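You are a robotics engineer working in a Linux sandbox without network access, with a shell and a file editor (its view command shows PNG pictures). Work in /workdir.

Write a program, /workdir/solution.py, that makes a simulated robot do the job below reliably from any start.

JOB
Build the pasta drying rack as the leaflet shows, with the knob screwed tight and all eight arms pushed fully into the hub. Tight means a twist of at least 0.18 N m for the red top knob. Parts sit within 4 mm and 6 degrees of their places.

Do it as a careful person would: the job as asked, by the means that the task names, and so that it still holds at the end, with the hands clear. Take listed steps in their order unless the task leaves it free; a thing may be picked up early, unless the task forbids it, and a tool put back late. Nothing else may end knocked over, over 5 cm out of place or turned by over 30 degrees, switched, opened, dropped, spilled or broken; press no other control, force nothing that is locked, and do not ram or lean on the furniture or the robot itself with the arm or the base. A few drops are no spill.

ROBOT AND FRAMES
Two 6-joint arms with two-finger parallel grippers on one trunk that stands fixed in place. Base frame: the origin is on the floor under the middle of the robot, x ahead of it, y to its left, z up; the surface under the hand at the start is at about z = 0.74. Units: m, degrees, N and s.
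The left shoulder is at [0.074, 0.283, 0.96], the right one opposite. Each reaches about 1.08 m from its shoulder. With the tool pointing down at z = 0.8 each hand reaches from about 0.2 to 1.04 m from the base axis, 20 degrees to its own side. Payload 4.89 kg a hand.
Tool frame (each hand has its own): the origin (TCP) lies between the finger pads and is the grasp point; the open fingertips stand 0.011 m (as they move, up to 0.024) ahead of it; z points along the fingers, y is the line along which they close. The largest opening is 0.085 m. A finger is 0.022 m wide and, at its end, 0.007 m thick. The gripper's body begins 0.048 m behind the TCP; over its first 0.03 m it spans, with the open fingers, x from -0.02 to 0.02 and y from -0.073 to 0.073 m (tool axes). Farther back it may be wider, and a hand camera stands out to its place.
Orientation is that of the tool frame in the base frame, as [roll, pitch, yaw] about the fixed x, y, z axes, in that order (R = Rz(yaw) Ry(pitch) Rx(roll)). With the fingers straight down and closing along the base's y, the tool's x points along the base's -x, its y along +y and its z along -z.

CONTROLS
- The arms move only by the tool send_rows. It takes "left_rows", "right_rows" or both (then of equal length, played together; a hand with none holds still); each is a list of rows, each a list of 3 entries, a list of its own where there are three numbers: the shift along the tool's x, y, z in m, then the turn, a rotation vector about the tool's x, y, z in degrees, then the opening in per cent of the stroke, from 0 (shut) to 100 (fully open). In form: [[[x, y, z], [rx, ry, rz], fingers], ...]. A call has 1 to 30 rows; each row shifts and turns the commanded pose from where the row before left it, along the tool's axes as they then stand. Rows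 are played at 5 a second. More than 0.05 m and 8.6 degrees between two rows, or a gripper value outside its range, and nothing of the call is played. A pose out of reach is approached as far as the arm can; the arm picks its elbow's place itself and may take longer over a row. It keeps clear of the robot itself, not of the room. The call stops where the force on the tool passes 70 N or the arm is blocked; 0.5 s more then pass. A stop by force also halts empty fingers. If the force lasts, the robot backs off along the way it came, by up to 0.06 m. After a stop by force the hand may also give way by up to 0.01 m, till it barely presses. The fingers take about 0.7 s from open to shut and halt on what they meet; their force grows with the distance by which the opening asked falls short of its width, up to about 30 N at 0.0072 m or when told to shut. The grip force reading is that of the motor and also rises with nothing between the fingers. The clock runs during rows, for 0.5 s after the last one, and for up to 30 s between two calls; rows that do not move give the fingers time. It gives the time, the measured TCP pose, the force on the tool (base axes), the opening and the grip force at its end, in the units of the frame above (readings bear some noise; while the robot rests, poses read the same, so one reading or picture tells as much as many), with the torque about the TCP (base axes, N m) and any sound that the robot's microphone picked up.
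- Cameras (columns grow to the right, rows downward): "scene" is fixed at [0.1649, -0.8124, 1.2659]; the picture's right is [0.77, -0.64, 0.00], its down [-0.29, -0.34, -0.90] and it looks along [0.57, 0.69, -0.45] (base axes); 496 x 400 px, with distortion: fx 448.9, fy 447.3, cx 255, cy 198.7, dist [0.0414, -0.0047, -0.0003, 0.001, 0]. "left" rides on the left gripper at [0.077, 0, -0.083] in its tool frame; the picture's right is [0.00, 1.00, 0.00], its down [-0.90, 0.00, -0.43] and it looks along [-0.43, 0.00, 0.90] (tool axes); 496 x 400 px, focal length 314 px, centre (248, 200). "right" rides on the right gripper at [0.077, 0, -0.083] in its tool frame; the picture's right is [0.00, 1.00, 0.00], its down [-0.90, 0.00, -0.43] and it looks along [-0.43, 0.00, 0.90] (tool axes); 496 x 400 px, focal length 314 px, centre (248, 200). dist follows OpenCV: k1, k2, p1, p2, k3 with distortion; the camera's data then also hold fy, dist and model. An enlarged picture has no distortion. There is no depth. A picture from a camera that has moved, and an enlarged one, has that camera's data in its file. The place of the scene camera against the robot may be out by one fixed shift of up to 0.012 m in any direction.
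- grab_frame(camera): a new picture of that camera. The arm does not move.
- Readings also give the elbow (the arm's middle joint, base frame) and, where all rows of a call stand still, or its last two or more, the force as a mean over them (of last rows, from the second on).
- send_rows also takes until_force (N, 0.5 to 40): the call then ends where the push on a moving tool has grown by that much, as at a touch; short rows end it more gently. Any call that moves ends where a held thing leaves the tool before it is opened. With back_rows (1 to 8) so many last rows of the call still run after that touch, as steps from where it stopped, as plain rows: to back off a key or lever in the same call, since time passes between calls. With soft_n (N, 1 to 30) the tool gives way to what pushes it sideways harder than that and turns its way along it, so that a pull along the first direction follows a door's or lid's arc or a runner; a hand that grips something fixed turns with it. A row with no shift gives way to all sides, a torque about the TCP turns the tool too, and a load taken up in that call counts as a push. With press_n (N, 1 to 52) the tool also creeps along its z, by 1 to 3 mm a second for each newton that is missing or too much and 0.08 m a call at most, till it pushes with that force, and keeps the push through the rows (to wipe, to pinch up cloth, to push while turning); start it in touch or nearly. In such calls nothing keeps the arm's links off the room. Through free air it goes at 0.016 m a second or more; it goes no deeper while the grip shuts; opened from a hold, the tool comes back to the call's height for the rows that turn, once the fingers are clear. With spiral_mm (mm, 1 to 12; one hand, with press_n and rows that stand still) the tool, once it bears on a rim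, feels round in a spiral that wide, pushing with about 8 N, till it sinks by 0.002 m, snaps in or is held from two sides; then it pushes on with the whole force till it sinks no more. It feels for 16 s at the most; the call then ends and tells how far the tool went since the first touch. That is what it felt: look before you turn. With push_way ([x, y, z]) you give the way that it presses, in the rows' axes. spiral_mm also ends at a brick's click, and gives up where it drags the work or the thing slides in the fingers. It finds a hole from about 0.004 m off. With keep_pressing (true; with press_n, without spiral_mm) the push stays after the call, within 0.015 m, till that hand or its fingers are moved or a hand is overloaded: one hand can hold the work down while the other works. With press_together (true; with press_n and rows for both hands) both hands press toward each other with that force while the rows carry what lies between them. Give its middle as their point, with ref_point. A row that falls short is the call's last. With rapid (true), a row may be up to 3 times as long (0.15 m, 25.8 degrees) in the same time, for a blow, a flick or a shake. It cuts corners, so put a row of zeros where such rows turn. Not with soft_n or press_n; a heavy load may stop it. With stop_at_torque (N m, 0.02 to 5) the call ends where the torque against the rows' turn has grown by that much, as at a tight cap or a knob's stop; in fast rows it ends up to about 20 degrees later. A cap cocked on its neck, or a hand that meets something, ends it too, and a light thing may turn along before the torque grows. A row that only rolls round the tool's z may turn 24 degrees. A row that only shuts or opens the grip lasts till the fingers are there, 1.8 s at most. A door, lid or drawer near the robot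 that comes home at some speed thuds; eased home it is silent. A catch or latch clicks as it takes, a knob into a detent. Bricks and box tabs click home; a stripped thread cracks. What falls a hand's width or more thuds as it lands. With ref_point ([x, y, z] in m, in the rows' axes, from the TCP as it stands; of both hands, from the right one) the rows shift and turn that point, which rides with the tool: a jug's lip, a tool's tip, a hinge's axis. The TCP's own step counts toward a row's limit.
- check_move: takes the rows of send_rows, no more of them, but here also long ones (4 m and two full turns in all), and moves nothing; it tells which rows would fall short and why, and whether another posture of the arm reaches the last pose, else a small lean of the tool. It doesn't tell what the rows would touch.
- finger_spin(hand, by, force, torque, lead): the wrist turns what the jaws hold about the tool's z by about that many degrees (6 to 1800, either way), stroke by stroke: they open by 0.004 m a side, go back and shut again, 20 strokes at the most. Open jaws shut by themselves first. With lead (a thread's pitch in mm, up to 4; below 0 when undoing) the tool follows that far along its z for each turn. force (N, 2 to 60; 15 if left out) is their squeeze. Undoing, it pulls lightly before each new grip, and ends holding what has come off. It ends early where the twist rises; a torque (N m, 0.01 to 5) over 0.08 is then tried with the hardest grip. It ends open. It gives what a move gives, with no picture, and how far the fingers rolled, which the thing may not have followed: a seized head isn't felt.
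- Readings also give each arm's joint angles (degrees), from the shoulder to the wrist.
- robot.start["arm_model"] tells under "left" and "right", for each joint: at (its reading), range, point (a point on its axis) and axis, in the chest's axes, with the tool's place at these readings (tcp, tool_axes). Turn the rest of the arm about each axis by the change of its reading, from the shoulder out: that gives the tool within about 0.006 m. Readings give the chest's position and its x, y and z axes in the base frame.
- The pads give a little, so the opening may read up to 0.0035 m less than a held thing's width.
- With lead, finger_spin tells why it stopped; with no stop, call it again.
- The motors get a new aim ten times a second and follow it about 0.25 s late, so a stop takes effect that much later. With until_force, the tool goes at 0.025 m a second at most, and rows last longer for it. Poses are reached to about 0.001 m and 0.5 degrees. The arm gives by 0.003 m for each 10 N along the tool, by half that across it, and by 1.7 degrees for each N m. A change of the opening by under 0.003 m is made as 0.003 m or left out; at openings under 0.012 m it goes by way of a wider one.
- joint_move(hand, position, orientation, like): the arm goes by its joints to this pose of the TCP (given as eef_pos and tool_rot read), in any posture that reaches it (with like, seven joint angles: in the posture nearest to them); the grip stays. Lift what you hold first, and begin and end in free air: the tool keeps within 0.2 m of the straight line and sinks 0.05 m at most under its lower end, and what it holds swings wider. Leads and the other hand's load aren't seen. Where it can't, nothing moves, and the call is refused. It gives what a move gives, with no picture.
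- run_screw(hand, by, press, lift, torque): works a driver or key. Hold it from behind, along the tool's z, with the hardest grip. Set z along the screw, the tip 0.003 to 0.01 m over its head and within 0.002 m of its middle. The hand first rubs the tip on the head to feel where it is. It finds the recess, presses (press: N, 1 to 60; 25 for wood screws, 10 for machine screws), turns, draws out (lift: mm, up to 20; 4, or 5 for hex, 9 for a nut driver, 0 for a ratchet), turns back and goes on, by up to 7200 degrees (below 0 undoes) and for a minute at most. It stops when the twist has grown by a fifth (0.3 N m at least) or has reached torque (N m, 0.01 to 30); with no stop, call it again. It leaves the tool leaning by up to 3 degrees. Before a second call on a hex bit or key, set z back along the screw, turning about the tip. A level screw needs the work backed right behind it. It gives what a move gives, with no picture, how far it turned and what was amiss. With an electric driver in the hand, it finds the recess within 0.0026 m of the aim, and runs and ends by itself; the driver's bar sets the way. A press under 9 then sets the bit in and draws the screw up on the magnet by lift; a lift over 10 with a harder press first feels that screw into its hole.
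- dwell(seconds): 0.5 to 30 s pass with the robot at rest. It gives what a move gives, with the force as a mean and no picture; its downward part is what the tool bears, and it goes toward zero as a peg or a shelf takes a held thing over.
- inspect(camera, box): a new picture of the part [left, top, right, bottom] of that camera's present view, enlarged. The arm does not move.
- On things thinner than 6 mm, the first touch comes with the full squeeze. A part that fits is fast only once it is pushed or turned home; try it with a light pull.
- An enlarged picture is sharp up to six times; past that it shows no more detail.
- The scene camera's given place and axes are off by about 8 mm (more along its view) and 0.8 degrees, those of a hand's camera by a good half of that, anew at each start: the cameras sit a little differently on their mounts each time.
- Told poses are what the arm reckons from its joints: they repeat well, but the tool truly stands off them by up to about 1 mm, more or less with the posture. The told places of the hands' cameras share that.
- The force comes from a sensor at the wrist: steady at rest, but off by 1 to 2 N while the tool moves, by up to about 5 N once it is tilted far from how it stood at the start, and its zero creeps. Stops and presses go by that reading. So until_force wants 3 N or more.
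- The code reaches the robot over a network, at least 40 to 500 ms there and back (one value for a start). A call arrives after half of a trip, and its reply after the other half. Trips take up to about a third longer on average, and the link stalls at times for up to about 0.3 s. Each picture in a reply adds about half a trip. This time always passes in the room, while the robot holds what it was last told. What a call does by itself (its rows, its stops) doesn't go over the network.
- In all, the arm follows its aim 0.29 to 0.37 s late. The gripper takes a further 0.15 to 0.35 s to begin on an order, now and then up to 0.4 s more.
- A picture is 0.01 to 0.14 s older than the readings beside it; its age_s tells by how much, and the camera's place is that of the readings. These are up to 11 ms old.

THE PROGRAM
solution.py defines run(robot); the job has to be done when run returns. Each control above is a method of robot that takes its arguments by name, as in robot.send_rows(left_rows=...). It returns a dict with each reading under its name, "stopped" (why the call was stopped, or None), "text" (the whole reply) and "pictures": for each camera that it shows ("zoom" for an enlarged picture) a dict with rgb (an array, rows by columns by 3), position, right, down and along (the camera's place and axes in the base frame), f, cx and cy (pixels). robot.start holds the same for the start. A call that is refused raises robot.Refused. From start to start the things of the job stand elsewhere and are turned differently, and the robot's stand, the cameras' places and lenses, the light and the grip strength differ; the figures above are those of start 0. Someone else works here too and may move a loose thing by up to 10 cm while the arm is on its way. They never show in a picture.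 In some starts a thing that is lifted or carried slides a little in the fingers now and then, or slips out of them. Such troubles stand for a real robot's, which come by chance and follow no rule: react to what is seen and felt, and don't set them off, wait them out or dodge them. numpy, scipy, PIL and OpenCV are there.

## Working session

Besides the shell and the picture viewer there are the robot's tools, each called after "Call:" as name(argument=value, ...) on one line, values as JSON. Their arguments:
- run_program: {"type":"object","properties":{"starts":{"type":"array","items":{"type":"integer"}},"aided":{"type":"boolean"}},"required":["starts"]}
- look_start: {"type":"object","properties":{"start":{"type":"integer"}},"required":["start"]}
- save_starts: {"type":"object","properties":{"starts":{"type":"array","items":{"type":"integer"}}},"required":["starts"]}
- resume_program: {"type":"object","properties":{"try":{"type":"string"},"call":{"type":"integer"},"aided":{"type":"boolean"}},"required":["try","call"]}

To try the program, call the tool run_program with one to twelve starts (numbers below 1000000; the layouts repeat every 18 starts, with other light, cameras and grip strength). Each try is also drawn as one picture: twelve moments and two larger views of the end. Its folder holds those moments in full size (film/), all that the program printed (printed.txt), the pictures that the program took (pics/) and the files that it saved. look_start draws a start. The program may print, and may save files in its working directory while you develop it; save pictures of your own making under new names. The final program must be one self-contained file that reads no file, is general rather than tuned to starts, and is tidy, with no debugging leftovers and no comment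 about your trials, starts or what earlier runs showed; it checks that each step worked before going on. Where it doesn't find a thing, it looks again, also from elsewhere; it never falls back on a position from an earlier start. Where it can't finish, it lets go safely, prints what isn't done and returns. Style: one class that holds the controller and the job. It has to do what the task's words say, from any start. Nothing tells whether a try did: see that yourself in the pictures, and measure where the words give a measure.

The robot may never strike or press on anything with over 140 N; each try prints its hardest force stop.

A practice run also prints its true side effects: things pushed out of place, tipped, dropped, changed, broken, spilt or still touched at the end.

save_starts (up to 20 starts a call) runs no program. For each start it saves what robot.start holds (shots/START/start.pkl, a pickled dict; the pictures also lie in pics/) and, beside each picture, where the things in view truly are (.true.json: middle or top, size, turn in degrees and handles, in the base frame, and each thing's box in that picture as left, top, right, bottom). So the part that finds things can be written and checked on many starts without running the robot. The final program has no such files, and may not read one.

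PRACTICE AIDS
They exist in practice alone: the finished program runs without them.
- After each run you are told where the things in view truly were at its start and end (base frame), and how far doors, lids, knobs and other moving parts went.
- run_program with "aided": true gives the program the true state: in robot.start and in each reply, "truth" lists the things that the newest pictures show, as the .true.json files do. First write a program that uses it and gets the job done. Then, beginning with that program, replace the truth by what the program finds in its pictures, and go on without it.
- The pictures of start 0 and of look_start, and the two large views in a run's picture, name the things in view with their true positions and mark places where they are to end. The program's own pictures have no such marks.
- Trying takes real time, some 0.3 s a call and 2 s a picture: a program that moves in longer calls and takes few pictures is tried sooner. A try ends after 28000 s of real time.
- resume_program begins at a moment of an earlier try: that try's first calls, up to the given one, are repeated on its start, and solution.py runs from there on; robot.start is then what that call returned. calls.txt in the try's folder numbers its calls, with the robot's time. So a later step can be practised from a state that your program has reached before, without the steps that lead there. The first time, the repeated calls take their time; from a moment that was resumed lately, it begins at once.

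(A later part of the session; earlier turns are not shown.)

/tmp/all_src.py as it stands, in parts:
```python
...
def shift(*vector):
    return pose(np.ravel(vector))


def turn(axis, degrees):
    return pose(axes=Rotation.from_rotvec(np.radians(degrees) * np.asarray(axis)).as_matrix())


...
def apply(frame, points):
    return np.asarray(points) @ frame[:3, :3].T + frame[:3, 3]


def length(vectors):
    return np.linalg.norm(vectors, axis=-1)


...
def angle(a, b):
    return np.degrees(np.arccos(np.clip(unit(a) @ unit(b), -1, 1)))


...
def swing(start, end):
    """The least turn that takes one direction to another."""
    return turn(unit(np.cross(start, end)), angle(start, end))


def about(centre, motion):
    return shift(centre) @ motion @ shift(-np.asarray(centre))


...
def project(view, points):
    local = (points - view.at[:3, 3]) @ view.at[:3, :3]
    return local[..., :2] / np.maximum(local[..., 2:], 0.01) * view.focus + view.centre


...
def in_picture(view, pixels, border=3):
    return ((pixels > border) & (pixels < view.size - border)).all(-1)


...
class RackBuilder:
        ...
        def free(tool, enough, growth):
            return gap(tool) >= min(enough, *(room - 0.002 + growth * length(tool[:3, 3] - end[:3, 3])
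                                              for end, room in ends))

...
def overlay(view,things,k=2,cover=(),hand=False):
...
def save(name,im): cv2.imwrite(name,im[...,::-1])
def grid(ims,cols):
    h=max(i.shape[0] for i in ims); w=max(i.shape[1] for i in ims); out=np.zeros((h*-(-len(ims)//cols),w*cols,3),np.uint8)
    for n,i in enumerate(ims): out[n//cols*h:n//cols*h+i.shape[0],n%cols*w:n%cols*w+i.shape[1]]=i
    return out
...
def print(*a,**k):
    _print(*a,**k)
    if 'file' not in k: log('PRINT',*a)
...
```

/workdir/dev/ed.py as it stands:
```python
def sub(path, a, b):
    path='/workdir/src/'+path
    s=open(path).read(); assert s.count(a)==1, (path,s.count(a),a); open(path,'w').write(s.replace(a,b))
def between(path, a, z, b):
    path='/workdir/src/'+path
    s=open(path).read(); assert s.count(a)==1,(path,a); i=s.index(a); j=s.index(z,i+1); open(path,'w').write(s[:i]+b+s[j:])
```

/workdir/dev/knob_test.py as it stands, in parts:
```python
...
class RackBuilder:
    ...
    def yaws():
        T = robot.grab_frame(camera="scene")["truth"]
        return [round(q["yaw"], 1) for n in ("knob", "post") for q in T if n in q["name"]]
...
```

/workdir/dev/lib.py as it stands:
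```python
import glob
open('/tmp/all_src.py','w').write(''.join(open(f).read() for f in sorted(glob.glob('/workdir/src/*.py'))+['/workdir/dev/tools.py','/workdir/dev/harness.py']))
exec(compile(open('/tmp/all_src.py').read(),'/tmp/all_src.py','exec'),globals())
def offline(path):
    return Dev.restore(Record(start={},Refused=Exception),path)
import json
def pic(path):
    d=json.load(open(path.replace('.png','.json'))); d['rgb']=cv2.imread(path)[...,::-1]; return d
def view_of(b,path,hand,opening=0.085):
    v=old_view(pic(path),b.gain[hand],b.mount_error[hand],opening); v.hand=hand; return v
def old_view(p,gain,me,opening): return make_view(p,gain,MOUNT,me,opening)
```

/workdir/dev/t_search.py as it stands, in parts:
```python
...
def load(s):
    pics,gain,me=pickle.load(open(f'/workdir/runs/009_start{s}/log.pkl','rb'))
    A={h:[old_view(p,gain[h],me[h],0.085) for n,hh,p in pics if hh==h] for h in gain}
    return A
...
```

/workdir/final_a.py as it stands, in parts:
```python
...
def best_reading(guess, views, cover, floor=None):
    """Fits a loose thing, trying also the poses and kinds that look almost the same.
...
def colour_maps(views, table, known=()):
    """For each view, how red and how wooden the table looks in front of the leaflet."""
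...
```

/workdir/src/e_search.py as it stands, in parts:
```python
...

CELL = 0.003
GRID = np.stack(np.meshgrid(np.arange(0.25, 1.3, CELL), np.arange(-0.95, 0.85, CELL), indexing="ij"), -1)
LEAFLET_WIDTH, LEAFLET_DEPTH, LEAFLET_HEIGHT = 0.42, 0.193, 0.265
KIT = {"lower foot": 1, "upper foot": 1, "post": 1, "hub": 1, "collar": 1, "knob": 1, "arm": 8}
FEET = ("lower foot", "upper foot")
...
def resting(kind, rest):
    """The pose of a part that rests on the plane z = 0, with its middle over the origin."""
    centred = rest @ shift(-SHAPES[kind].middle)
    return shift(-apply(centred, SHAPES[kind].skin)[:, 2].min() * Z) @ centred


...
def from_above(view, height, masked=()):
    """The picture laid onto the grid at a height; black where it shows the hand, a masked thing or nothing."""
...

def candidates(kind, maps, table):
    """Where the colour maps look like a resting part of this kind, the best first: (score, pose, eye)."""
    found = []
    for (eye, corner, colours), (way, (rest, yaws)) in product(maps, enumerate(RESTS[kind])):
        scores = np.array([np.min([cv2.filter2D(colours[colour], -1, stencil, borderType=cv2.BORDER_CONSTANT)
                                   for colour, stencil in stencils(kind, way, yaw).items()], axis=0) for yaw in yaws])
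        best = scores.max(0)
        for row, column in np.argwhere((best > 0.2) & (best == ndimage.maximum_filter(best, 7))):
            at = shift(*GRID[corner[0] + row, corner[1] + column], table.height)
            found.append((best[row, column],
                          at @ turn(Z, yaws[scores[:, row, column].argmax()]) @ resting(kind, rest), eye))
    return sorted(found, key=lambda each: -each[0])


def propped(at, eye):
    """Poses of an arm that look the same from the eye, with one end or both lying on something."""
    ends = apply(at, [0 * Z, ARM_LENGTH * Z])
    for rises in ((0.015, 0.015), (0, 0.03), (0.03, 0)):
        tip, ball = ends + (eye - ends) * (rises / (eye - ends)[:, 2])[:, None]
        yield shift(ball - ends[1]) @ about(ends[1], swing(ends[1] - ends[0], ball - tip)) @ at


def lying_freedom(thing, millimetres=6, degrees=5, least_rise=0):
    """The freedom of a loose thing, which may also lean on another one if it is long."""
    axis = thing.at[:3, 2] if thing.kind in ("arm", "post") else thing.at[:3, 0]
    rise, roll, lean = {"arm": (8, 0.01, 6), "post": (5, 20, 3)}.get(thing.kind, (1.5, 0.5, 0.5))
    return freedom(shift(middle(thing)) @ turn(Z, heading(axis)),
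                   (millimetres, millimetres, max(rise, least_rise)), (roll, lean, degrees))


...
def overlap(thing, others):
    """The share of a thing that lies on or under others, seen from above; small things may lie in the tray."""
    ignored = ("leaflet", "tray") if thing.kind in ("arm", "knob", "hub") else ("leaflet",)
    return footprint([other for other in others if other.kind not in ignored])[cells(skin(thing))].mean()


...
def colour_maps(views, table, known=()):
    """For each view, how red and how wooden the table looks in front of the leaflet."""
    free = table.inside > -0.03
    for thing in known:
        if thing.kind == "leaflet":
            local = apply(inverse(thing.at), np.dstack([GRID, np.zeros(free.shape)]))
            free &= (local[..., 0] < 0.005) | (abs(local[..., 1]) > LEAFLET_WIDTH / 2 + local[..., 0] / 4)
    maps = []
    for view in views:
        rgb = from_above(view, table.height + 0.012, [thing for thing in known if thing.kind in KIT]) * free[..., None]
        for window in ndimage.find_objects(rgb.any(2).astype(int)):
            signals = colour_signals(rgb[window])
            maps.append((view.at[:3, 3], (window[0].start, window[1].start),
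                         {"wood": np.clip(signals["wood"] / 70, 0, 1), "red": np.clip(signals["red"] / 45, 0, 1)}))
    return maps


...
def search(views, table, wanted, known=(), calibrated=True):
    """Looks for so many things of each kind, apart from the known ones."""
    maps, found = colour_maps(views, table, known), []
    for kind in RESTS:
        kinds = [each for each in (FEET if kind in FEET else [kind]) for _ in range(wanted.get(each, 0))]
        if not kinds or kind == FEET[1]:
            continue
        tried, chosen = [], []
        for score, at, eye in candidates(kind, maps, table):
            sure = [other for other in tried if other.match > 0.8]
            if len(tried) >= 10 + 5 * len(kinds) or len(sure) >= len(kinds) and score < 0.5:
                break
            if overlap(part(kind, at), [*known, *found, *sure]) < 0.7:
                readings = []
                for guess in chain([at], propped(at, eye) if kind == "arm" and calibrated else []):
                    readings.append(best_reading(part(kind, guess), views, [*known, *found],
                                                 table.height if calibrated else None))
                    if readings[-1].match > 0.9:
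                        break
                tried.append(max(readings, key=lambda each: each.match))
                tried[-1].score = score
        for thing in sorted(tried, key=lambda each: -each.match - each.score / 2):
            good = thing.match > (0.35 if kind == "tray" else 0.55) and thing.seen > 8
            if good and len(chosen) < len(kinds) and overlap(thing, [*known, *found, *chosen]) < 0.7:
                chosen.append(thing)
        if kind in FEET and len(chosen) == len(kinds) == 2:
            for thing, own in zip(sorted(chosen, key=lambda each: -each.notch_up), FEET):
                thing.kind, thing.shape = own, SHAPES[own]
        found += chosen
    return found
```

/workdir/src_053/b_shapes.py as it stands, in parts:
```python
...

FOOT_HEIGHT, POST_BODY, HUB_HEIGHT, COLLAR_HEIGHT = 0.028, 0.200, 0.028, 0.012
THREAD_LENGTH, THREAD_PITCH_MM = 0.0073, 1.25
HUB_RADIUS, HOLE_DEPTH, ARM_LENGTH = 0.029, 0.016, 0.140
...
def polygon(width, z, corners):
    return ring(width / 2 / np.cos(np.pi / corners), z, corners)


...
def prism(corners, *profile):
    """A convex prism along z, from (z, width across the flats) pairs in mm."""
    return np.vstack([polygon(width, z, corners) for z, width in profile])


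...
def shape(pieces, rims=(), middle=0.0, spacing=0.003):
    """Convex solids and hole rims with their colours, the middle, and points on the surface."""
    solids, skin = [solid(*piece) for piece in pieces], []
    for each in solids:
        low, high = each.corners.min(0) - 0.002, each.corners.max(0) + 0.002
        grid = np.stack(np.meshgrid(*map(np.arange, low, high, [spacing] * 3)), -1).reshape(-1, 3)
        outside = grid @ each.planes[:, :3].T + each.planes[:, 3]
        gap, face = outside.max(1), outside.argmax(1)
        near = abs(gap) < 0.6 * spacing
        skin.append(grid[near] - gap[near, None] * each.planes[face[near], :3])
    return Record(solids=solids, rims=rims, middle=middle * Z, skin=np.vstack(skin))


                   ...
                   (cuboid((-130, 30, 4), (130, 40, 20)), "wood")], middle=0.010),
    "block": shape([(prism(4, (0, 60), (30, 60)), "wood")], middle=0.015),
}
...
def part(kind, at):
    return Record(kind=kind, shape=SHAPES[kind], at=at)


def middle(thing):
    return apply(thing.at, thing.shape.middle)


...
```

View /workdir/m.png

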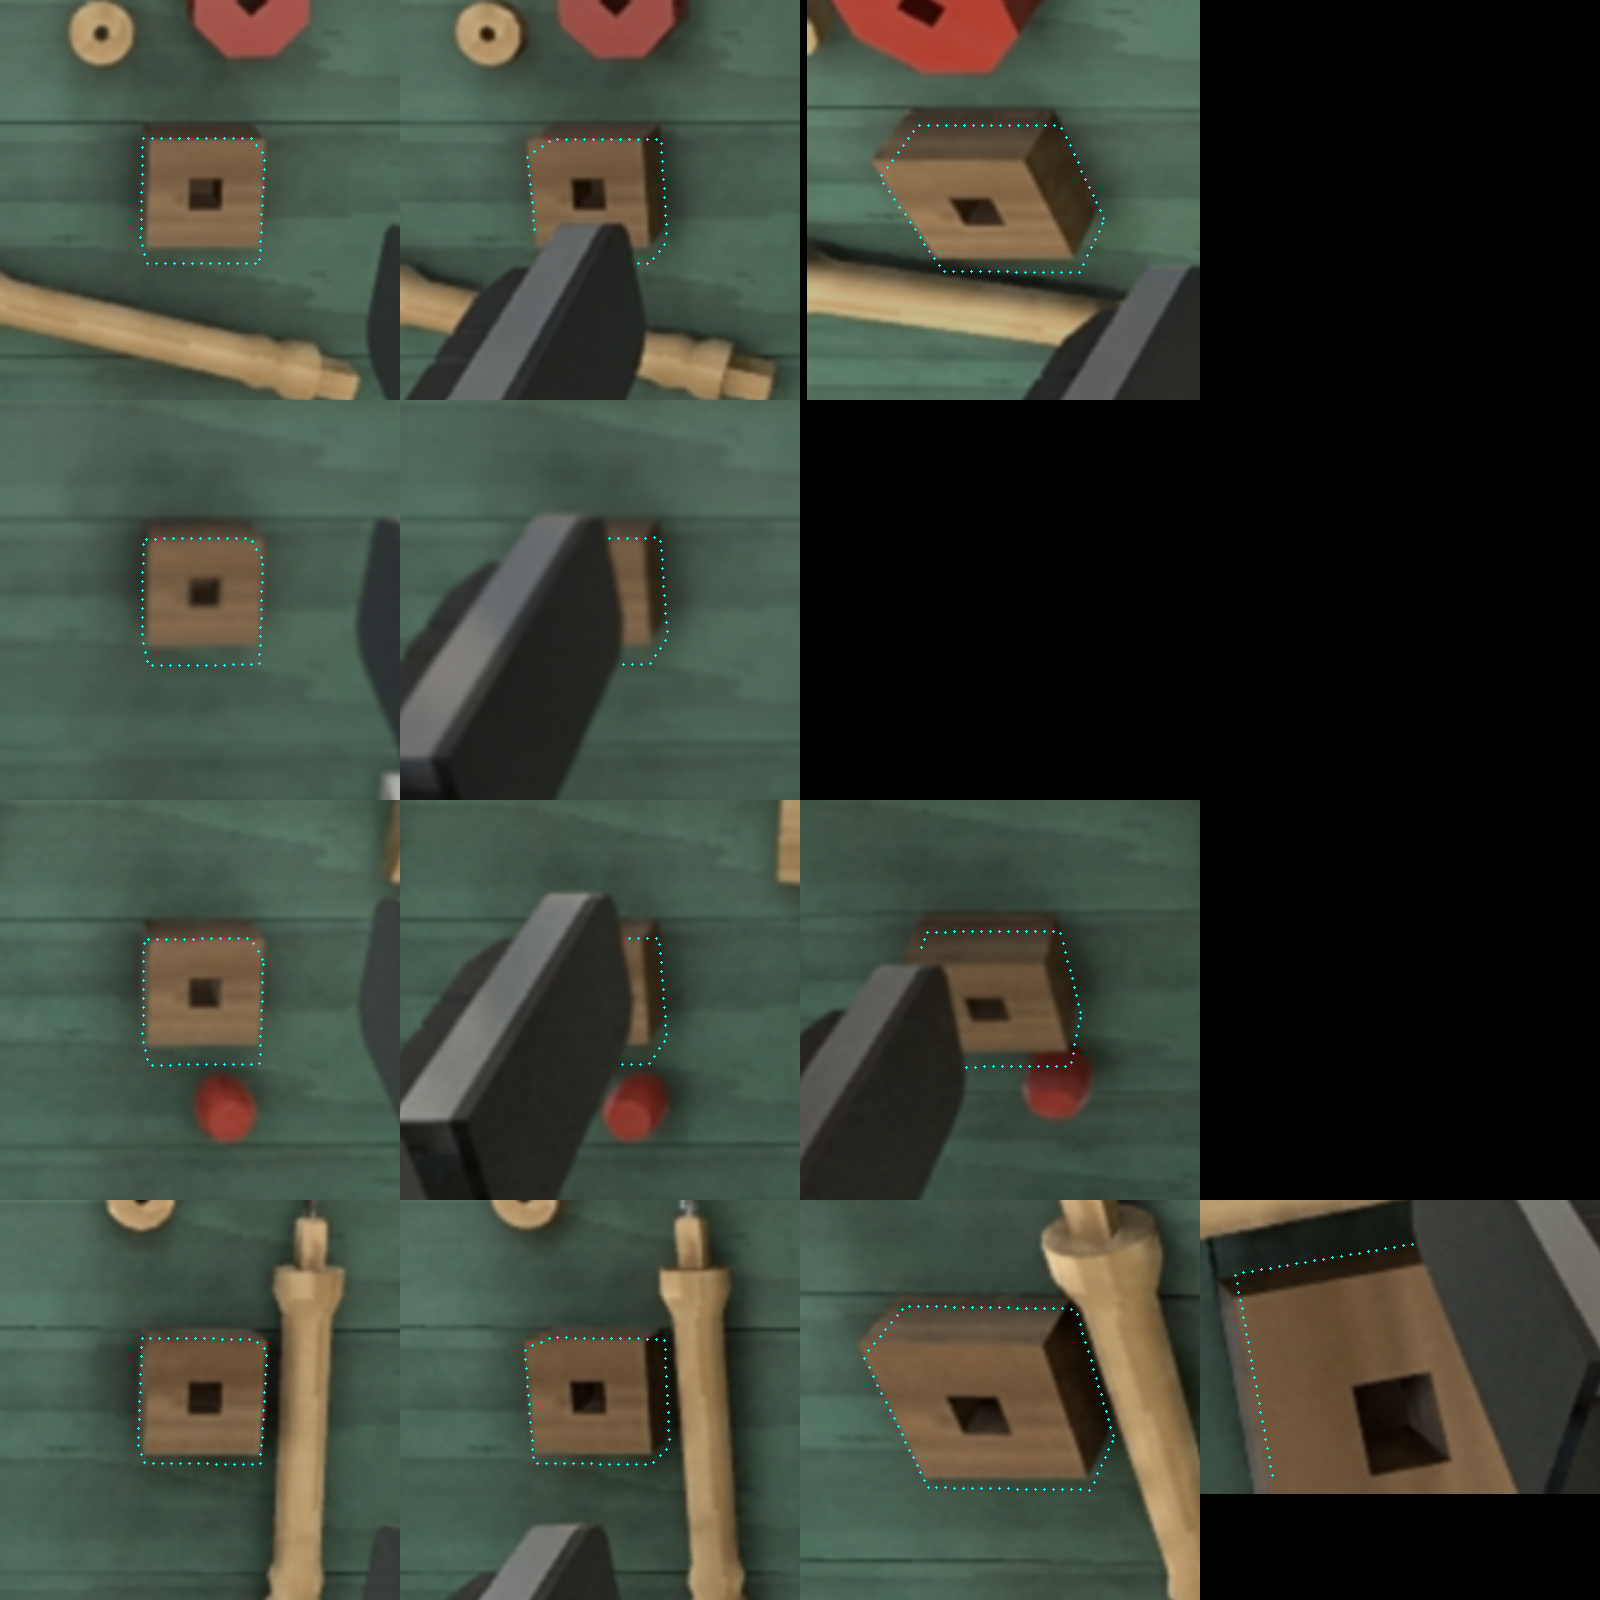

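```bash
cd /workdir && cat dev/ed.py && grep -n "steel" src/*.py | cut -c1-140 && python3 - <<'EOF'
import json,glob
for s in (3,12):
    for f in glob.glob(f'/workdir/shots/{s}/pics/*scene*.true.json'):
        d=json.load(open(f))
        L=d if isinstance(d,list) else [v for v in d.values() if isinstance(v,list)][0]
        print([t['name'] for t in L])
        for t in L:
            if 'block' in t['name'] or 'tray' in t['name']: print(t)
EOF
cat src/a_geometry.py | sed -n 1,76p
```

```text
def sub(path, a, b):
    path='/workdir/src/'+path
    s=open(path).read(); assert s.count(a)==1, (path,s.count(a),a); open(path,'w').write(s.replace(a,b))
def between(path, a, z, b):
    path='/workdir/src/'+path
    s=open(path).read(); assert s.count(a)==1,(path,a); i=s.index(a); j=s.index(z,i+1); open(path,'w').write(s[:i]+b+s[j:])
src/b_shapes.py:77:                   (turned((226.2, 3.8), (252, 3.8)), "steel")], middle=0.105),
src/b_shapes.py:87:    "tip": shape([(turned((0, 3.7), (2.1, 5), (6, 5)), "wood"), (turned((6, 5), (60, 5)), "steel")]),
src/d_vision.py:82:        if colour == "steel":
src/e_search.py:51:            for colour, area in areas.items() if colour != "steel"}
['lower rack foot', 'upper rack foot', 'turned rack post', 'red rack hub', 'wooden collar', 'drying arm', 'drying arm', 'drying arm', 'drying arm', 'drying arm', 'drying arm', 'drying arm', 'drying arm', 'red top knob']
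['lower rack foot', 'upper rack foot', 'turned rack post', 'red rack hub', 'wooden collar', 'drying arm', 'drying arm', 'drying arm', 'drying arm', 'drying arm', 'drying arm', 'drying arm', 'drying arm', 'red top knob']
"""Builds the pasta drying rack: feet, post, hub, collar, knob and eight arms."""
from contextlib import suppress
from functools import cache
from itertools import chain, product
from types import SimpleNamespace as Record

import cv2
import numpy as np
from numpy.linalg import inv as inverse
from scipy import ndimage
from scipy.spatial import ConvexHull, cKDTree
from scipy.spatial.transform import Rotation

X, Y, Z = np.eye(3)


# ---------------------------------------------------------------- poses (4 x 4 matrices)

def pose(place=(0, 0, 0), axes=np.eye(3)):
    out = np.eye(4)
    out[:3, :3], out[:3, 3] = axes, place
    return out


def shift(*vector):
    return pose(np.ravel(vector))


def turn(axis, degrees):
    return pose(axes=Rotation.from_rotvec(np.radians(degrees) * np.asarray(axis)).as_matrix())


def twist(vector):
    """The pose of a shift (m) and a rotation vector (radians)."""
    return pose(vector[:3], cv2.Rodrigues(np.asarray(vector[3:], float))[0])


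def apply(frame, points):
    return np.asarray(points) @ frame[:3, :3].T + frame[:3, 3]


def length(vectors):
    return np.linalg.norm(vectors, axis=-1)


def unit(vector):
    return np.asarray(vector) / max(length(vector), 1e-12)


def heading(vector):
    return np.degrees(np.arctan2(vector[1], vector[0]))


def angle(a, b):
    return np.degrees(np.arccos(np.clip(unit(a) @ unit(b), -1, 1)))


def rotation_vector(start, end):
    """The turn from one pose to another, in degrees about the axes of the first."""
    return Rotation.from_matrix(start[:3, :3].T @ end[:3, :3]).as_rotvec(degrees=True)


def swing(start, end):
    """The least turn that takes one direction to another."""
    return turn(unit(np.cross(start, end)), angle(start, end))


def about(centre, motion):
    return shift(centre) @ motion @ shift(-np.asarray(centre))


def tool_down(place, yaw=0.0, tilt=0.0):
    """A tool pose with the fingers down; a positive tilt swings them to the camera's side."""
    return shift(place) @ turn(Z, yaw) @ turn(Y, 180 + tilt)
```

```bash
cd /workdir && cat > dev/t_search.py <<'EOF'
"""Runs search on the saved stock views and compares with the stock saved there."""
import sys,pickle,time,os; sys.path.insert(0,'/workdir/dev')
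from lib import *
from multiprocessing import Pool
def one(f):
    d=pickle.load(open(f,'rb')); t0=time.process_time()
    leaf=[t for t in d['fixtures'] if t.kind=='leaflet']
    found=search(d['views'],d['table'],dict(KIT,tray=1,block=1),leaf)
    old=d['loose']; msg=[]
    for t in found:
        if t.kind in ('tray','block'): msg.append(f"{t.kind} {middle(t).round(3)} {t.match:.2f}/{t.score:.2f}"); continue
        o=min([u for u in old if u.kind==t.kind],key=lambda u:length(middle(u)-middle(t)))
        e=length(middle(o)-middle(t))
        if e>0.0015 or abs(t.match-o.match)>0.08 or t.match<0.7: msg.append(f"[{t.kind} {e*1000:.1f}mm {o.match:.2f}->{t.match:.2f}]")
    return os.path.basename(f)[6:-4],len(found),f'{time.process_time()-t0:.0f}s',*msg
if __name__=='__main__':
    cv2.setNumThreads(1)
    with Pool(2) as p:
        for r in p.imap(one,sorted(glob.glob('/tmp/stock_*.pkl'))): print(*r,flush=True)
EOF
python3 - <<'EOF'
exec(open('dev/ed.py').read())
import re
for f in ('b_shapes.py','d_vision.py','e_search.py'):
    p='/workdir/src/'+f; s=open(p).read(); open(p,'w').write(s.replace('"steel"','"other"'))
sub('b_shapes.py','''    """Convex solids and hole rims with their colours, the middle, and points on the surface."""''',
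 '''    """Convex solids and hole rims with their colours, the middle, and points on the surface.

    The pictures are searched for "wood" and "red" only; what has an "other" colour just takes up room.
    """''')
sub('b_shapes.py','''    "block": shape([(prism(4, (0, 60), (30, 60)), "wood")], middle=0.015),''',
'''    "block": shape([(prism(4, (0, 60), (29, 60)), "other"), (prism(4, (29, 60), (30, 60)), "wood")],
                   [(polygon(16.5, 30, 4), Z, "wood")], 0.030),''')
sub('e_search.py','''CELL = 0.003
''','''CELL, MAP_HEIGHT = 0.003, 0.012
''')
sub('e_search.py','''table.height + 0.012, [thing''','''table.height + MAP_HEIGHT, [thing''')
sub('e_search.py','''            at = shift(*GRID[corner[0] + row, corner[1] + column], table.height)
            found.append((best[row, column],
                          at @ turn(Z, yaws[scores[:, row, column].argmax()]) @ resting(kind, rest), eye))
''','''            at = turn(Z, yaws[scores[:, row, column].argmax()]) @ resting(kind, rest)
            seen = np.r_[GRID[corner[0] + row, corner[1] + column], table.height + MAP_HEIGHT]
            place = toward(eye, seen, middle(part(kind, at))[2] - MAP_HEIGHT)
            found.append((best[row, column], shift(*place[:2], table.height) @ at, eye))
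''')
sub('e_search.py','''def candidates(kind, maps, table):''','''def toward(eye, point, rise):
    """The point that is so much higher on the same line of sight."""
    return point + (eye - point) * rise / (eye - point)[2]


def candidates(kind, maps, table):''')
between('e_search.py','def propped(at, eye):','def lying_freedom','''def propped(kind, at, eye):
    """Poses of an arm or a foot that look the same from the eye, with one end or both lying on something."""
    ends = apply(at, [0 * Z, ARM_LENGTH * Z] if kind == "arm" else [-FOOT_LENGTH / 2 * X, FOOT_LENGTH / 2 * X])
    for rises in ((0.015, 0.015), (0, 0.03), (0.03, 0)):
        first, last = (toward(eye, end, rise) for end, rise in zip(ends, rises))
        yield shift(last - ends[1]) @ about(ends[1], swing(ends[1] - ends[0], last - first)) @ at


''')
sub('b_shapes.py','''FOOT_HEIGHT, POST_BODY, HUB_HEIGHT, COLLAR_HEIGHT = 0.028, 0.200, 0.028, 0.012''',
 '''FOOT_LENGTH, FOOT_HEIGHT, POST_BODY, HUB_HEIGHT, COLLAR_HEIGHT = 0.220, 0.028, 0.200, 0.028, 0.012''')
sub('e_search.py','''    rise, roll, lean = {"arm": (8, 0.01, 6), "post": (5, 20, 3)}.get(thing.kind, (1.5, 0.5, 0.5))
''','''    rise, roll, lean = {"arm": (8, 0.01, 6), "post": (5, 20, 3)}.get(thing.kind, (1.5, 0.5, 0.5))
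    if thing.kind in FEET and angle(thing.at[:3, 2], Z) > 3:
        rise, roll, lean = 8, 8, 6
''')
sub('e_search.py','''                for guess in chain([at], propped(at, eye) if kind == "arm" and calibrated else []):
''','''                for guess in chain([at], propped(kind, at, eye) if kind in ("arm", *FEET) and calibrated else []):
''')
sub('e_search.py','''                    if readings[-1].match > 0.9:
''','''                    if readings[-1].match > (0.9 if kind == "arm" else 0.7):
''')
sub('e_search.py','''            if overlap(part(kind, at), [*known, *found, *sure]) < 0.7:
''','''            if overlap(part(kind, at), [*known, *found, *sure]) < (0.7 if kind in KIT else 0.35):
''')
sub('e_search.py','''(0.35 if kind == "tray" else 0.55)''','''(0.55 if kind in KIT else 0.4)''')
EOF
grep -n '"tray"' src/*.py | cut -c1-150; time python3 dev/t_search.py
```

```text
src/b_shapes.py:91:    "tray": shape([(cuboid((-130, -40, 0), (130, 40, 4)), "wood"),
src/e_search.py:12:    "tray": [(UPRIGHT, range(0, 180, 5))],
src/e_search.py:159:    ignored = ("leaflet", "tray") if thing.kind in ("arm", "knob", "hub") else ("leaflet",)
053_start82 16 21s tray [0.73  0.35  0.752] 0.64/0.60 [upper foot 1.6mm 0.81->0.91] block [ 0.839 -0.29   0.77 ] 0.92/0.73 [arm 1.6mm 0.97->0.98] [arm 3.6mm 0.97->0.87] [collar 1.0mm 0.82->0.91]
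053_start83 15 23s tray [0.73  0.25  0.752] 0.59/0.66 [hub 0.5mm 0.78->0.89] block [ 0.839 -0.391  0.769] 0.91/0.59 [arm 1.7mm 1.00->0.98] [arm 1.5mm 0.89->0.89]
053_start84 16 19s tray [0.73  0.299 0.752] 0.51/0.61 block [ 0.84  -0.34   0.769] 0.99/0.59
053_start85 16 20s tray [0.73  0.351 0.752] 0.47/0.57 [lower foot 1.7mm 0.88->0.84] block [ 0.841 -0.289  0.769] 0.94/0.74 [arm 1.8mm 0.99->0.96] [arm 1.7mm 0.97->0.93] [collar 0.4mm 0.88->0.96]
053_start86 16 19s tray [0.729 0.25  0.752] 0.58/0.54 block [ 0.84  -0.39   0.769] 0.91/0.66 [arm 1.8mm 1.00->1.00]
053_start87 16 20s tray [0.631 0.25  0.752] 0.55/0.58 block [ 0.74  -0.39   0.769] 0.93/0.59 [knob 1.9mm 0.82->0.90] [arm 2.4mm 0.90->0.88] [arm 1.8mm 0.99->0.92]
053_start88 16 21s tray [0.729 0.25  0.75 ] 0.54/0.49 [lower foot 1.8mm 0.90->0.88] block [ 0.84  -0.389  0.77 ] 0.92/0.68 [knob 1.6mm 0.88->0.86] [arm 2.2mm 0.92->0.90] [arm 2.0mm 0.93->0.90] [arm 1.9mm 0.96->0.89] [arm 1.2mm 1.00->0.91]
053_start89 16 20s tray [0.63  0.251 0.753] 0.58/0.59 block [ 0.739 -0.389  0.769] 0.99/0.66 [knob 1.9mm 0.91->0.93]
053_start90 16 17s tray [0.731 0.25  0.751] 0.57/0.56 block [ 0.841 -0.391  0.769] 0.93/0.63 [knob 0.6mm 0.99->0.91]
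053_start91 16 16s tray [0.679 0.25  0.752] 0.50/0.51 [lower foot 0.8mm 0.85->0.95] block [ 0.789 -0.39   0.77 ] 0.97/0.69 [knob 0.6mm 0.78->0.93] [arm 2.4mm 0.99->0.97] [arm 2.8mm 0.96->0.90] [arm 1.0mm 0.98->0.90]
057_start113 16 39s tray [0.73  0.25  0.752] 0.46/0.50 [lower foot 0.9mm 0.81->0.90] block [ 0.841 -0.39   0.769] 0.96/0.59 [arm 1.9mm 0.92->0.93]
057_start124 16 17s tray [0.73  0.25  0.752] 0.51/0.50 block [ 0.84  -0.389  0.769] 0.88/0.61 [arm 2.0mm 0.96->0.98] [arm 1.7mm 0.98->0.96] [arm 1.7mm 0.94->0.90] [collar 1.1mm 0.94->0.80]
057_start92 16 21s tray [0.629 0.25  0.75 ] 0.55/0.60 [lower foot 1.6mm 0.86->0.92] block [ 0.739 -0.389  0.769] 0.94/0.79
057_start93 16 17s tray [0.729 0.351 0.753] 0.50/0.53 [lower foot 3.5mm 0.90->0.95] block [ 0.839 -0.289  0.77 ] 0.96/0.50 [collar 0.6mm 0.78->0.90]
057_start94 16 23s tray [0.679 0.25  0.752] 0.44/0.77 [post 2.5mm 0.98->0.81] block [ 0.79 -0.39  0.77] 0.92/0.65 [arm 2.2mm 0.94->0.91] [arm 1.0mm 0.97->0.86] [arm 0.5mm 1.00->0.87] [arm 0.6mm 0.95->0.78] [arm 5.3mm 0.95->0.86]
057_start95 16 29s tray [0.73  0.251 0.752] 0.42/0.51 block [ 0.841 -0.39   0.769] 0.99/0.73 [arm 1.5mm 0.99->0.96]
057_start96 16 21s tray [0.625 0.251 0.752] 0.60/0.55 block [ 0.741 -0.389  0.769] 0.96/0.67
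057_start97 16 18s tray [0.73  0.25  0.752] 0.60/0.56 [post 2.1mm 0.87->0.85] block [ 0.84  -0.388  0.77 ] 0.85/0.60 [arm 1.7mm 0.96->0.95] [collar 1.6mm 0.95->0.86]
057_start98 16 24s tray [0.68  0.248 0.752] 0.47/0.65 [lower foot 2.8mm 0.79->0.75] [hub 1.8mm 0.96->0.91] block [ 0.789 -0.392  0.769] 0.92/0.63 [knob 1.7mm 0.82->0.84] [arm 1.6mm 0.95->0.89] [arm 0.6mm 0.97->0.87] [arm 0.3mm 0.96->0.86] [arm 3.0mm 0.89->0.75]
057_start99 16 15s tray [0.729 0.25  0.751] 0.54/0.58 [upper foot 2.7mm 0.93->0.86] block [ 0.839 -0.389  0.767] 0.85/0.66 [arm 2.4mm 0.97->0.97] [arm 2.7mm 0.94->0.95] [arm 1.9mm 0.97->0.94]
real	3m37.118s
user	7m0.456s
sys	0m1.383s
```

```bash
cd /workdir && cat > dev/t_one.py <<'EOF'
import sys,pickle; sys.path.insert(0,'/workdir/dev')
from lib import *
ims=[]
for r in ('053_start83','057_start95'):
    d=pickle.load(open(f'/tmp/stock_{r}.pkl','rb'))
    leaf=[t for t in d['fixtures'] if t.kind=='leaflet']
    found=search(d['views'],d['table'],dict(KIT,tray=1,block=1),leaf)
    for o in d['loose']:
        if min(length(middle(o)-middle(t)) for t in found)>0.01: print(r,'lost',o.kind,middle(o).round(3),o.match,o.score,o.at[:3,2].round(2))
    tray=[t for t in found if t.kind=='tray'][0]; n=0
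    for v in d['views']:
        p=project(v,middle(tray))
        if in_picture(v,p,60) and n<3:
            im=overlay(v,found,2,cover=[]); c=(p*2).astype(int)
            im=np.pad(im,((300,300),(300,300),(0,0)))[c[1]+50:c[1]+550,c[0]:c[0]+600]; ims.append(im); n+=1
save('m.png',grid(ims,3))
EOF
python3 dev/t_one.py
```

```text
053_start83 lost collar [ 0.817 -0.136  0.745] 0.8974358974358975 0.6400154 [0. 0. 1.]
```

View /workdir/m.png

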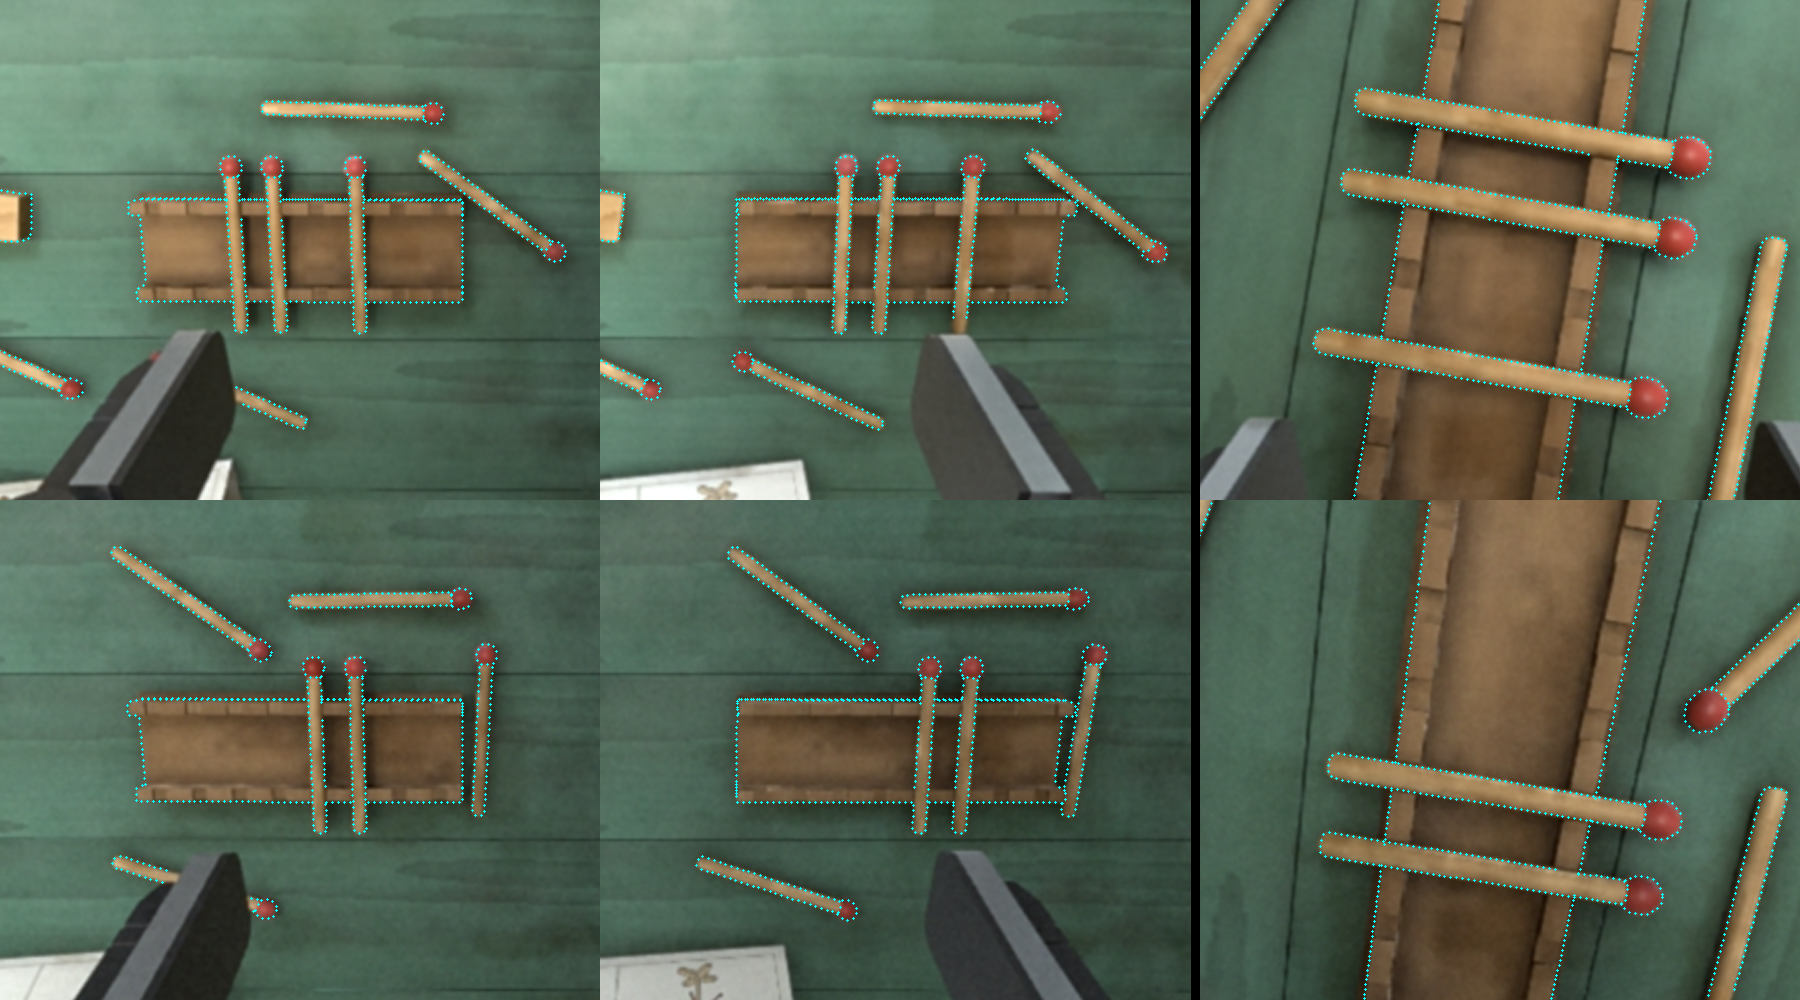

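```bash
cd /workdir && cmp solution.py final_a.py; diff -r src src_053 | head -120 && cat > dev/t_collar.py <<'EOF'
import sys,pickle; sys.path.insert(0,'/workdir/dev')
from lib import *
d=pickle.load(open('/tmp/stock_053_start83.pkl','rb'))
leaf=[t for t in d['fixtures'] if t.kind=='leaflet']
found=search(d['views'],d['table'],dict(KIT,tray=1,block=1),leaf)
maps=colour_maps(d['views'],d['table'],leaf); n=0
for score,at,eye in candidates('collar',maps,d['table']):
    o=overlap(part('collar',at),found)
    if o<0.7:
        r=best_reading(part('collar',at),d['views'],found,d['table'].height); n+=1
        print(round(score,2),middle(part('collar',at)).round(3),at[2,2].round(1),'overlap',round(o,2),'->',middle(r).round(3),round(r.match,2),r.seen)
        if n>22: break
EOF
python3 dev/t_collar.py
```

```text
diff -r src/b_shapes.py src_053/b_shapes.py
3c3
< FOOT_LENGTH, FOOT_HEIGHT, POST_BODY, HUB_HEIGHT, COLLAR_HEIGHT = 0.220, 0.028, 0.200, 0.028, 0.012
---
> FOOT_HEIGHT, POST_BODY, HUB_HEIGHT, COLLAR_HEIGHT = 0.028, 0.200, 0.028, 0.012
43,46c43
<     """Convex solids and hole rims with their colours, the middle, and points on the surface.
< 
<     The pictures are searched for "wood" and "red" only; what has an "other" colour just takes up room.
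<     """
---
>     """Convex solids and hole rims with their colours, the middle, and points on the surface."""
80c77
<                    (turned((226.2, 3.8), (252, 3.8)), "other")], middle=0.105),
---
>                    (turned((226.2, 3.8), (252, 3.8)), "steel")], middle=0.105),
90c87
<     "tip": shape([(turned((0, 3.7), (2.1, 5), (6, 5)), "wood"), (turned((6, 5), (60, 5)), "other")]),
---
>     "tip": shape([(turned((0, 3.7), (2.1, 5), (6, 5)), "wood"), (turned((6, 5), (60, 5)), "steel")]),
94,95c91
<     "block": shape([(prism(4, (0, 60), (29, 60)), "other"), (prism(4, (29, 60), (30, 60)), "wood")],
<                    [(polygon(16.5, 30, 4), Z, "wood")], 0.030),
---
>     "block": shape([(prism(4, (0, 60), (30, 60)), "wood")], middle=0.015),
diff -r src/d_vision.py src_053/d_vision.py
82c82
<         if colour == "other":
---
>         if colour == "steel":
diff -r src/e_search.py src_053/e_search.py
3c3
< CELL, MAP_HEIGHT = 0.003, 0.012
---
> CELL = 0.003
51c51
<             for colour, area in areas.items() if colour != "other"}
---
>             for colour, area in areas.items() if colour != "steel"}
112,116d111
< def toward(eye, point, rise):
<     """The point that is so much higher on the same line of sight."""
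<     return point + (eye - point) * rise / (eye - point)[2]
< 
< 
125,128c120,122
<             at = turn(Z, yaws[scores[:, row, column].argmax()]) @ resting(kind, rest)
<             seen = np.r_[GRID[corner[0] + row, corner[1] + column], table.height + MAP_HEIGHT]
<             place = toward(eye, seen, middle(part(kind, at))[2] - MAP_HEIGHT)
<             found.append((best[row, column], shift(*place[:2], table.height) @ at, eye))
---
>             at = shift(*GRID[corner[0] + row, corner[1] + column], table.height)
>             found.append((best[row, column],
>                           at @ turn(Z, yaws[scores[:, row, column].argmax()]) @ resting(kind, rest), eye))
132,134c126,128
< def propped(kind, at, eye):
<     """Poses of an arm or a foot that look the same from the eye, with one end or both lying on something."""
<     ends = apply(at, [0 * Z, ARM_LENGTH * Z] if kind == "arm" else [-FOOT_LENGTH / 2 * X, FOOT_LENGTH / 2 * X])
---
> def propped(at, eye):
>     """Poses of an arm that look the same from the eye, with one end or both lying on something."""
>     ends = apply(at, [0 * Z, ARM_LENGTH * Z])
136,137c130,131
<         first, last = (toward(eye, end, rise) for end, rise in zip(ends, rises))
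<         yield shift(last - ends[1]) @ about(ends[1], swing(ends[1] - ends[0], last - first)) @ at
---
>         tip, ball = ends + (eye - ends) * (rises / (eye - ends)[:, 2])[:, None]
>         yield shift(ball - ends[1]) @ about(ends[1], swing(ends[1] - ends[0], ball - tip)) @ at
144,145d137
<     if thing.kind in FEET and angle(thing.at[:3, 2], Z) > 3:
<         rise, roll, lean = 8, 8, 6
204c196
<         rgb = from_above(view, table.height + MAP_HEIGHT, [thing for thing in known if thing.kind in KIT]) * free[..., None]
---
>         rgb = from_above(view, table.height + 0.012, [thing for thing in known if thing.kind in KIT]) * free[..., None]
230c222
<             if overlap(part(kind, at), [*known, *found, *sure]) < (0.7 if kind in KIT else 0.35):
---
>             if overlap(part(kind, at), [*known, *found, *sure]) < 0.7:
232c224
<                 for guess in chain([at], propped(kind, at, eye) if kind in ("arm", *FEET) and calibrated else []):
---
>                 for guess in chain([at], propped(at, eye) if kind == "arm" and calibrated else []):
235c227
<                     if readings[-1].match > (0.9 if kind == "arm" else 0.7):
---
>                     if readings[-1].match > 0.9:
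240c232
<             good = thing.match > (0.55 if kind in KIT else 0.4) and thing.seen > 8
---
>             good = thing.match > (0.35 if kind == "tray" else 0.55) and thing.seen > 8
0.8 [ 0.797 -0.036  0.756] 0.0 overlap 0.1 -> [ 0.8   -0.038  0.757] 0.06 140
0.78 [ 0.8   -0.049  0.756] 0.0 overlap 0.52 -> [ 0.798 -0.052  0.756] 0.13 142
0.78 [ 0.815 -0.013  0.756] 0.0 overlap 0.47 -> [ 0.815 -0.016  0.756] 0.13 133
0.75 [0.833 0.032 0.756] 0.0 overlap 0.38 -> [0.837 0.031 0.756] 0.17 119
0.74 [0.833 0.153 0.756] 0.0 overlap 0.53 -> [0.834 0.149 0.756] 0.13 206
0.74 [0.839 0.035 0.756] 0.0 overlap 0.54 -> [0.837 0.031 0.756] 0.15 118
0.74 [0.841 0.171 0.756] 0.0 overlap 0.5 -> [0.841 0.169 0.756] 0.09 248
0.73 [0.863 0.216 0.756] 0.0 overlap 0.51 -> [0.861 0.216 0.756] 0.11 254
0.73 [0.83  0.155 0.756] 0.0 overlap 0.4 -> [0.83  0.155 0.757] 0.08 217
0.73 [0.665 0.35  0.756] 0.0 overlap 0.44 -> [0.667 0.353 0.757] 0.1 228
0.72 [0.865 0.229 0.756] 0.0 overlap 0.36 -> [0.866 0.228 0.757] 0.1 250
0.72 [ 0.809 -0.012  0.756] 0.0 overlap 0.17 -> [ 0.811 -0.015  0.757] 0.1 136
0.72 [0.836 0.026 0.756] 0.0 overlap 0.56 -> [0.834 0.025 0.756] 0.18 121
0.71 [0.868 0.227 0.756] 0.0 overlap 0.48 -> [0.866 0.228 0.756] 0.1 249
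0.71 [0.835 0.154 0.756] 0.0 overlap 0.61 -> [0.838 0.151 0.757] 0.11 209
0.7 [0.87  0.227 0.756] 0.0 overlap 0.57 -> [0.878 0.227 0.757] 0.14 245
0.7 [0.621 0.239 0.756] 0.0 overlap 0.59 -> [0.618 0.243 0.757] 0.22 176
0.69 [0.827 0.005 0.756] 0.0 overlap 0.58 -> [0.829 0.003 0.756] 0.07 121
0.69 [0.615 0.244 0.756] 0.0 overlap 0.66 -> [0.618 0.244 0.757] 0.22 176
0.69 [0.871 0.234 0.756] 0.0 overlap 0.5 -> [0.868 0.232 0.756] 0.09 247
0.69 [0.847 0.183 0.756] 0.0 overlap 0.52 -> [0.851 0.181 0.757] 0.07 248
0.69 [0.871 0.228 0.756] 0.0 overlap 0.61 -> [0.878 0.228 0.757] 0.14 234
0.68 [0.85  0.2   0.756] 0.0 overlap 0.36 -> [0.851 0.197 0.756] 0.08 262
```

```bash
cd /workdir && python3 - <<'EOF'
exec(open('dev/ed.py').read())
sub('e_search.py','''(0.55 if kind in KIT else 0.4)''','''(0.35 if kind == "tray" else 0.55)''')
sub('e_search.py','''    maps, found = colour_maps(views, table, known), []
''','''    found = []
''')
sub('e_search.py','''candidates(kind, maps, table):
            sure''','''candidates(kind, colour_maps(views, table, [*known, *found]), table):
            sure''')
sub('e_search.py','''    maps = []
    for view in views:
        rgb = from_above(view, table.height + MAP_HEIGHT, [thing for thing in known if thing.kind in KIT]) * free[..., None]
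''','''    maps, masked = [], [thing for thing in known if thing.kind in KIT]
    for view in views:
        rgb = from_above(view, table.height + MAP_HEIGHT, masked) * free[..., None]
''')
sub('e_search.py','''    """For each view, how red and how wooden the table looks in front of the leaflet."""''',
'''    """For each view, how red and how wooden the table looks in front of the leaflet, the known parts aside."""''')
EOF
sed -i 's/e>0.0015 or abs(t.match-o.match)>0.08 or t.match<0.7/e>0.004 or t.match<0.75/' dev/t_search.py; time python3 dev/t_search.py
```

```text
053_start82 16 22s tray [0.73  0.35  0.752] 0.64/0.60 block [ 0.839 -0.29   0.77 ] 0.92/0.73 [knob 1.5mm 0.71->0.71]
053_start83 15 25s tray [0.73  0.25  0.752] 0.59/0.66 block [ 0.839 -0.391  0.769] 0.91/0.59
053_start84 16 19s tray [0.73  0.299 0.752] 0.51/0.61 block [ 0.84  -0.34   0.769] 0.99/0.59
053_start85 16 19s tray [0.73  0.351 0.752] 0.47/0.57 block [ 0.841 -0.289  0.769] 0.94/0.74
053_start86 16 18s tray [0.729 0.25  0.752] 0.58/0.54 block [ 0.84  -0.39   0.769] 0.91/0.66
053_start87 16 17s tray [0.631 0.25  0.752] 0.55/0.58 block [ 0.74  -0.39   0.769] 0.93/0.59
053_start88 16 19s tray [0.729 0.25  0.75 ] 0.54/0.49 block [ 0.84  -0.389  0.77 ] 0.92/0.68
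053_start89 16 20s tray [0.63  0.251 0.753] 0.58/0.59 block [ 0.739 -0.389  0.769] 0.99/0.68
053_start90 16 17s tray [0.731 0.25  0.751] 0.57/0.56 block [ 0.841 -0.391  0.769] 0.93/0.63
053_start91 16 17s tray [0.679 0.25  0.752] 0.50/0.51 block [ 0.789 -0.39   0.77 ] 0.97/0.69
057_start113 15 39s tray [0.73  0.25  0.752] 0.46/0.50 block [ 0.841 -0.39   0.769] 0.96/0.59
057_start124 16 17s tray [0.73  0.25  0.752] 0.51/0.50 block [ 0.84  -0.389  0.769] 0.88/0.61
057_start92 16 21s tray [0.629 0.25  0.75 ] 0.55/0.60 block [ 0.739 -0.389  0.769] 0.94/0.79
057_start93 16 15s tray [0.729 0.351 0.753] 0.50/0.53 block [ 0.839 -0.289  0.77 ] 0.96/0.50
057_start94 16 23s tray [0.679 0.25  0.752] 0.44/0.77 block [ 0.79 -0.39  0.77] 0.92/0.65 [knob 0.1mm 0.74->0.74] [arm 5.3mm 0.95->0.86]
057_start95 15 29s tray [0.73  0.251 0.752] 0.42/0.51 block [ 0.841 -0.39   0.769] 0.99/0.73
057_start96 16 19s tray [0.625 0.251 0.752] 0.60/0.55 block [ 0.741 -0.389  0.769] 0.96/0.68
057_start97 16 15s tray [0.73  0.25  0.752] 0.60/0.56 block [ 0.84  -0.388  0.77 ] 0.85/0.60
057_start98 16 23s tray [0.68  0.248 0.752] 0.47/0.65 [lower foot 2.8mm 0.79->0.75] block [ 0.789 -0.392  0.769] 0.92/0.63
057_start99 16 15s tray [0.729 0.25  0.751] 0.54/0.58 block [ 0.839 -0.389  0.767] 0.85/0.66
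real	3m29.333s
user	6m47.795s
sys	0m1.951s
```

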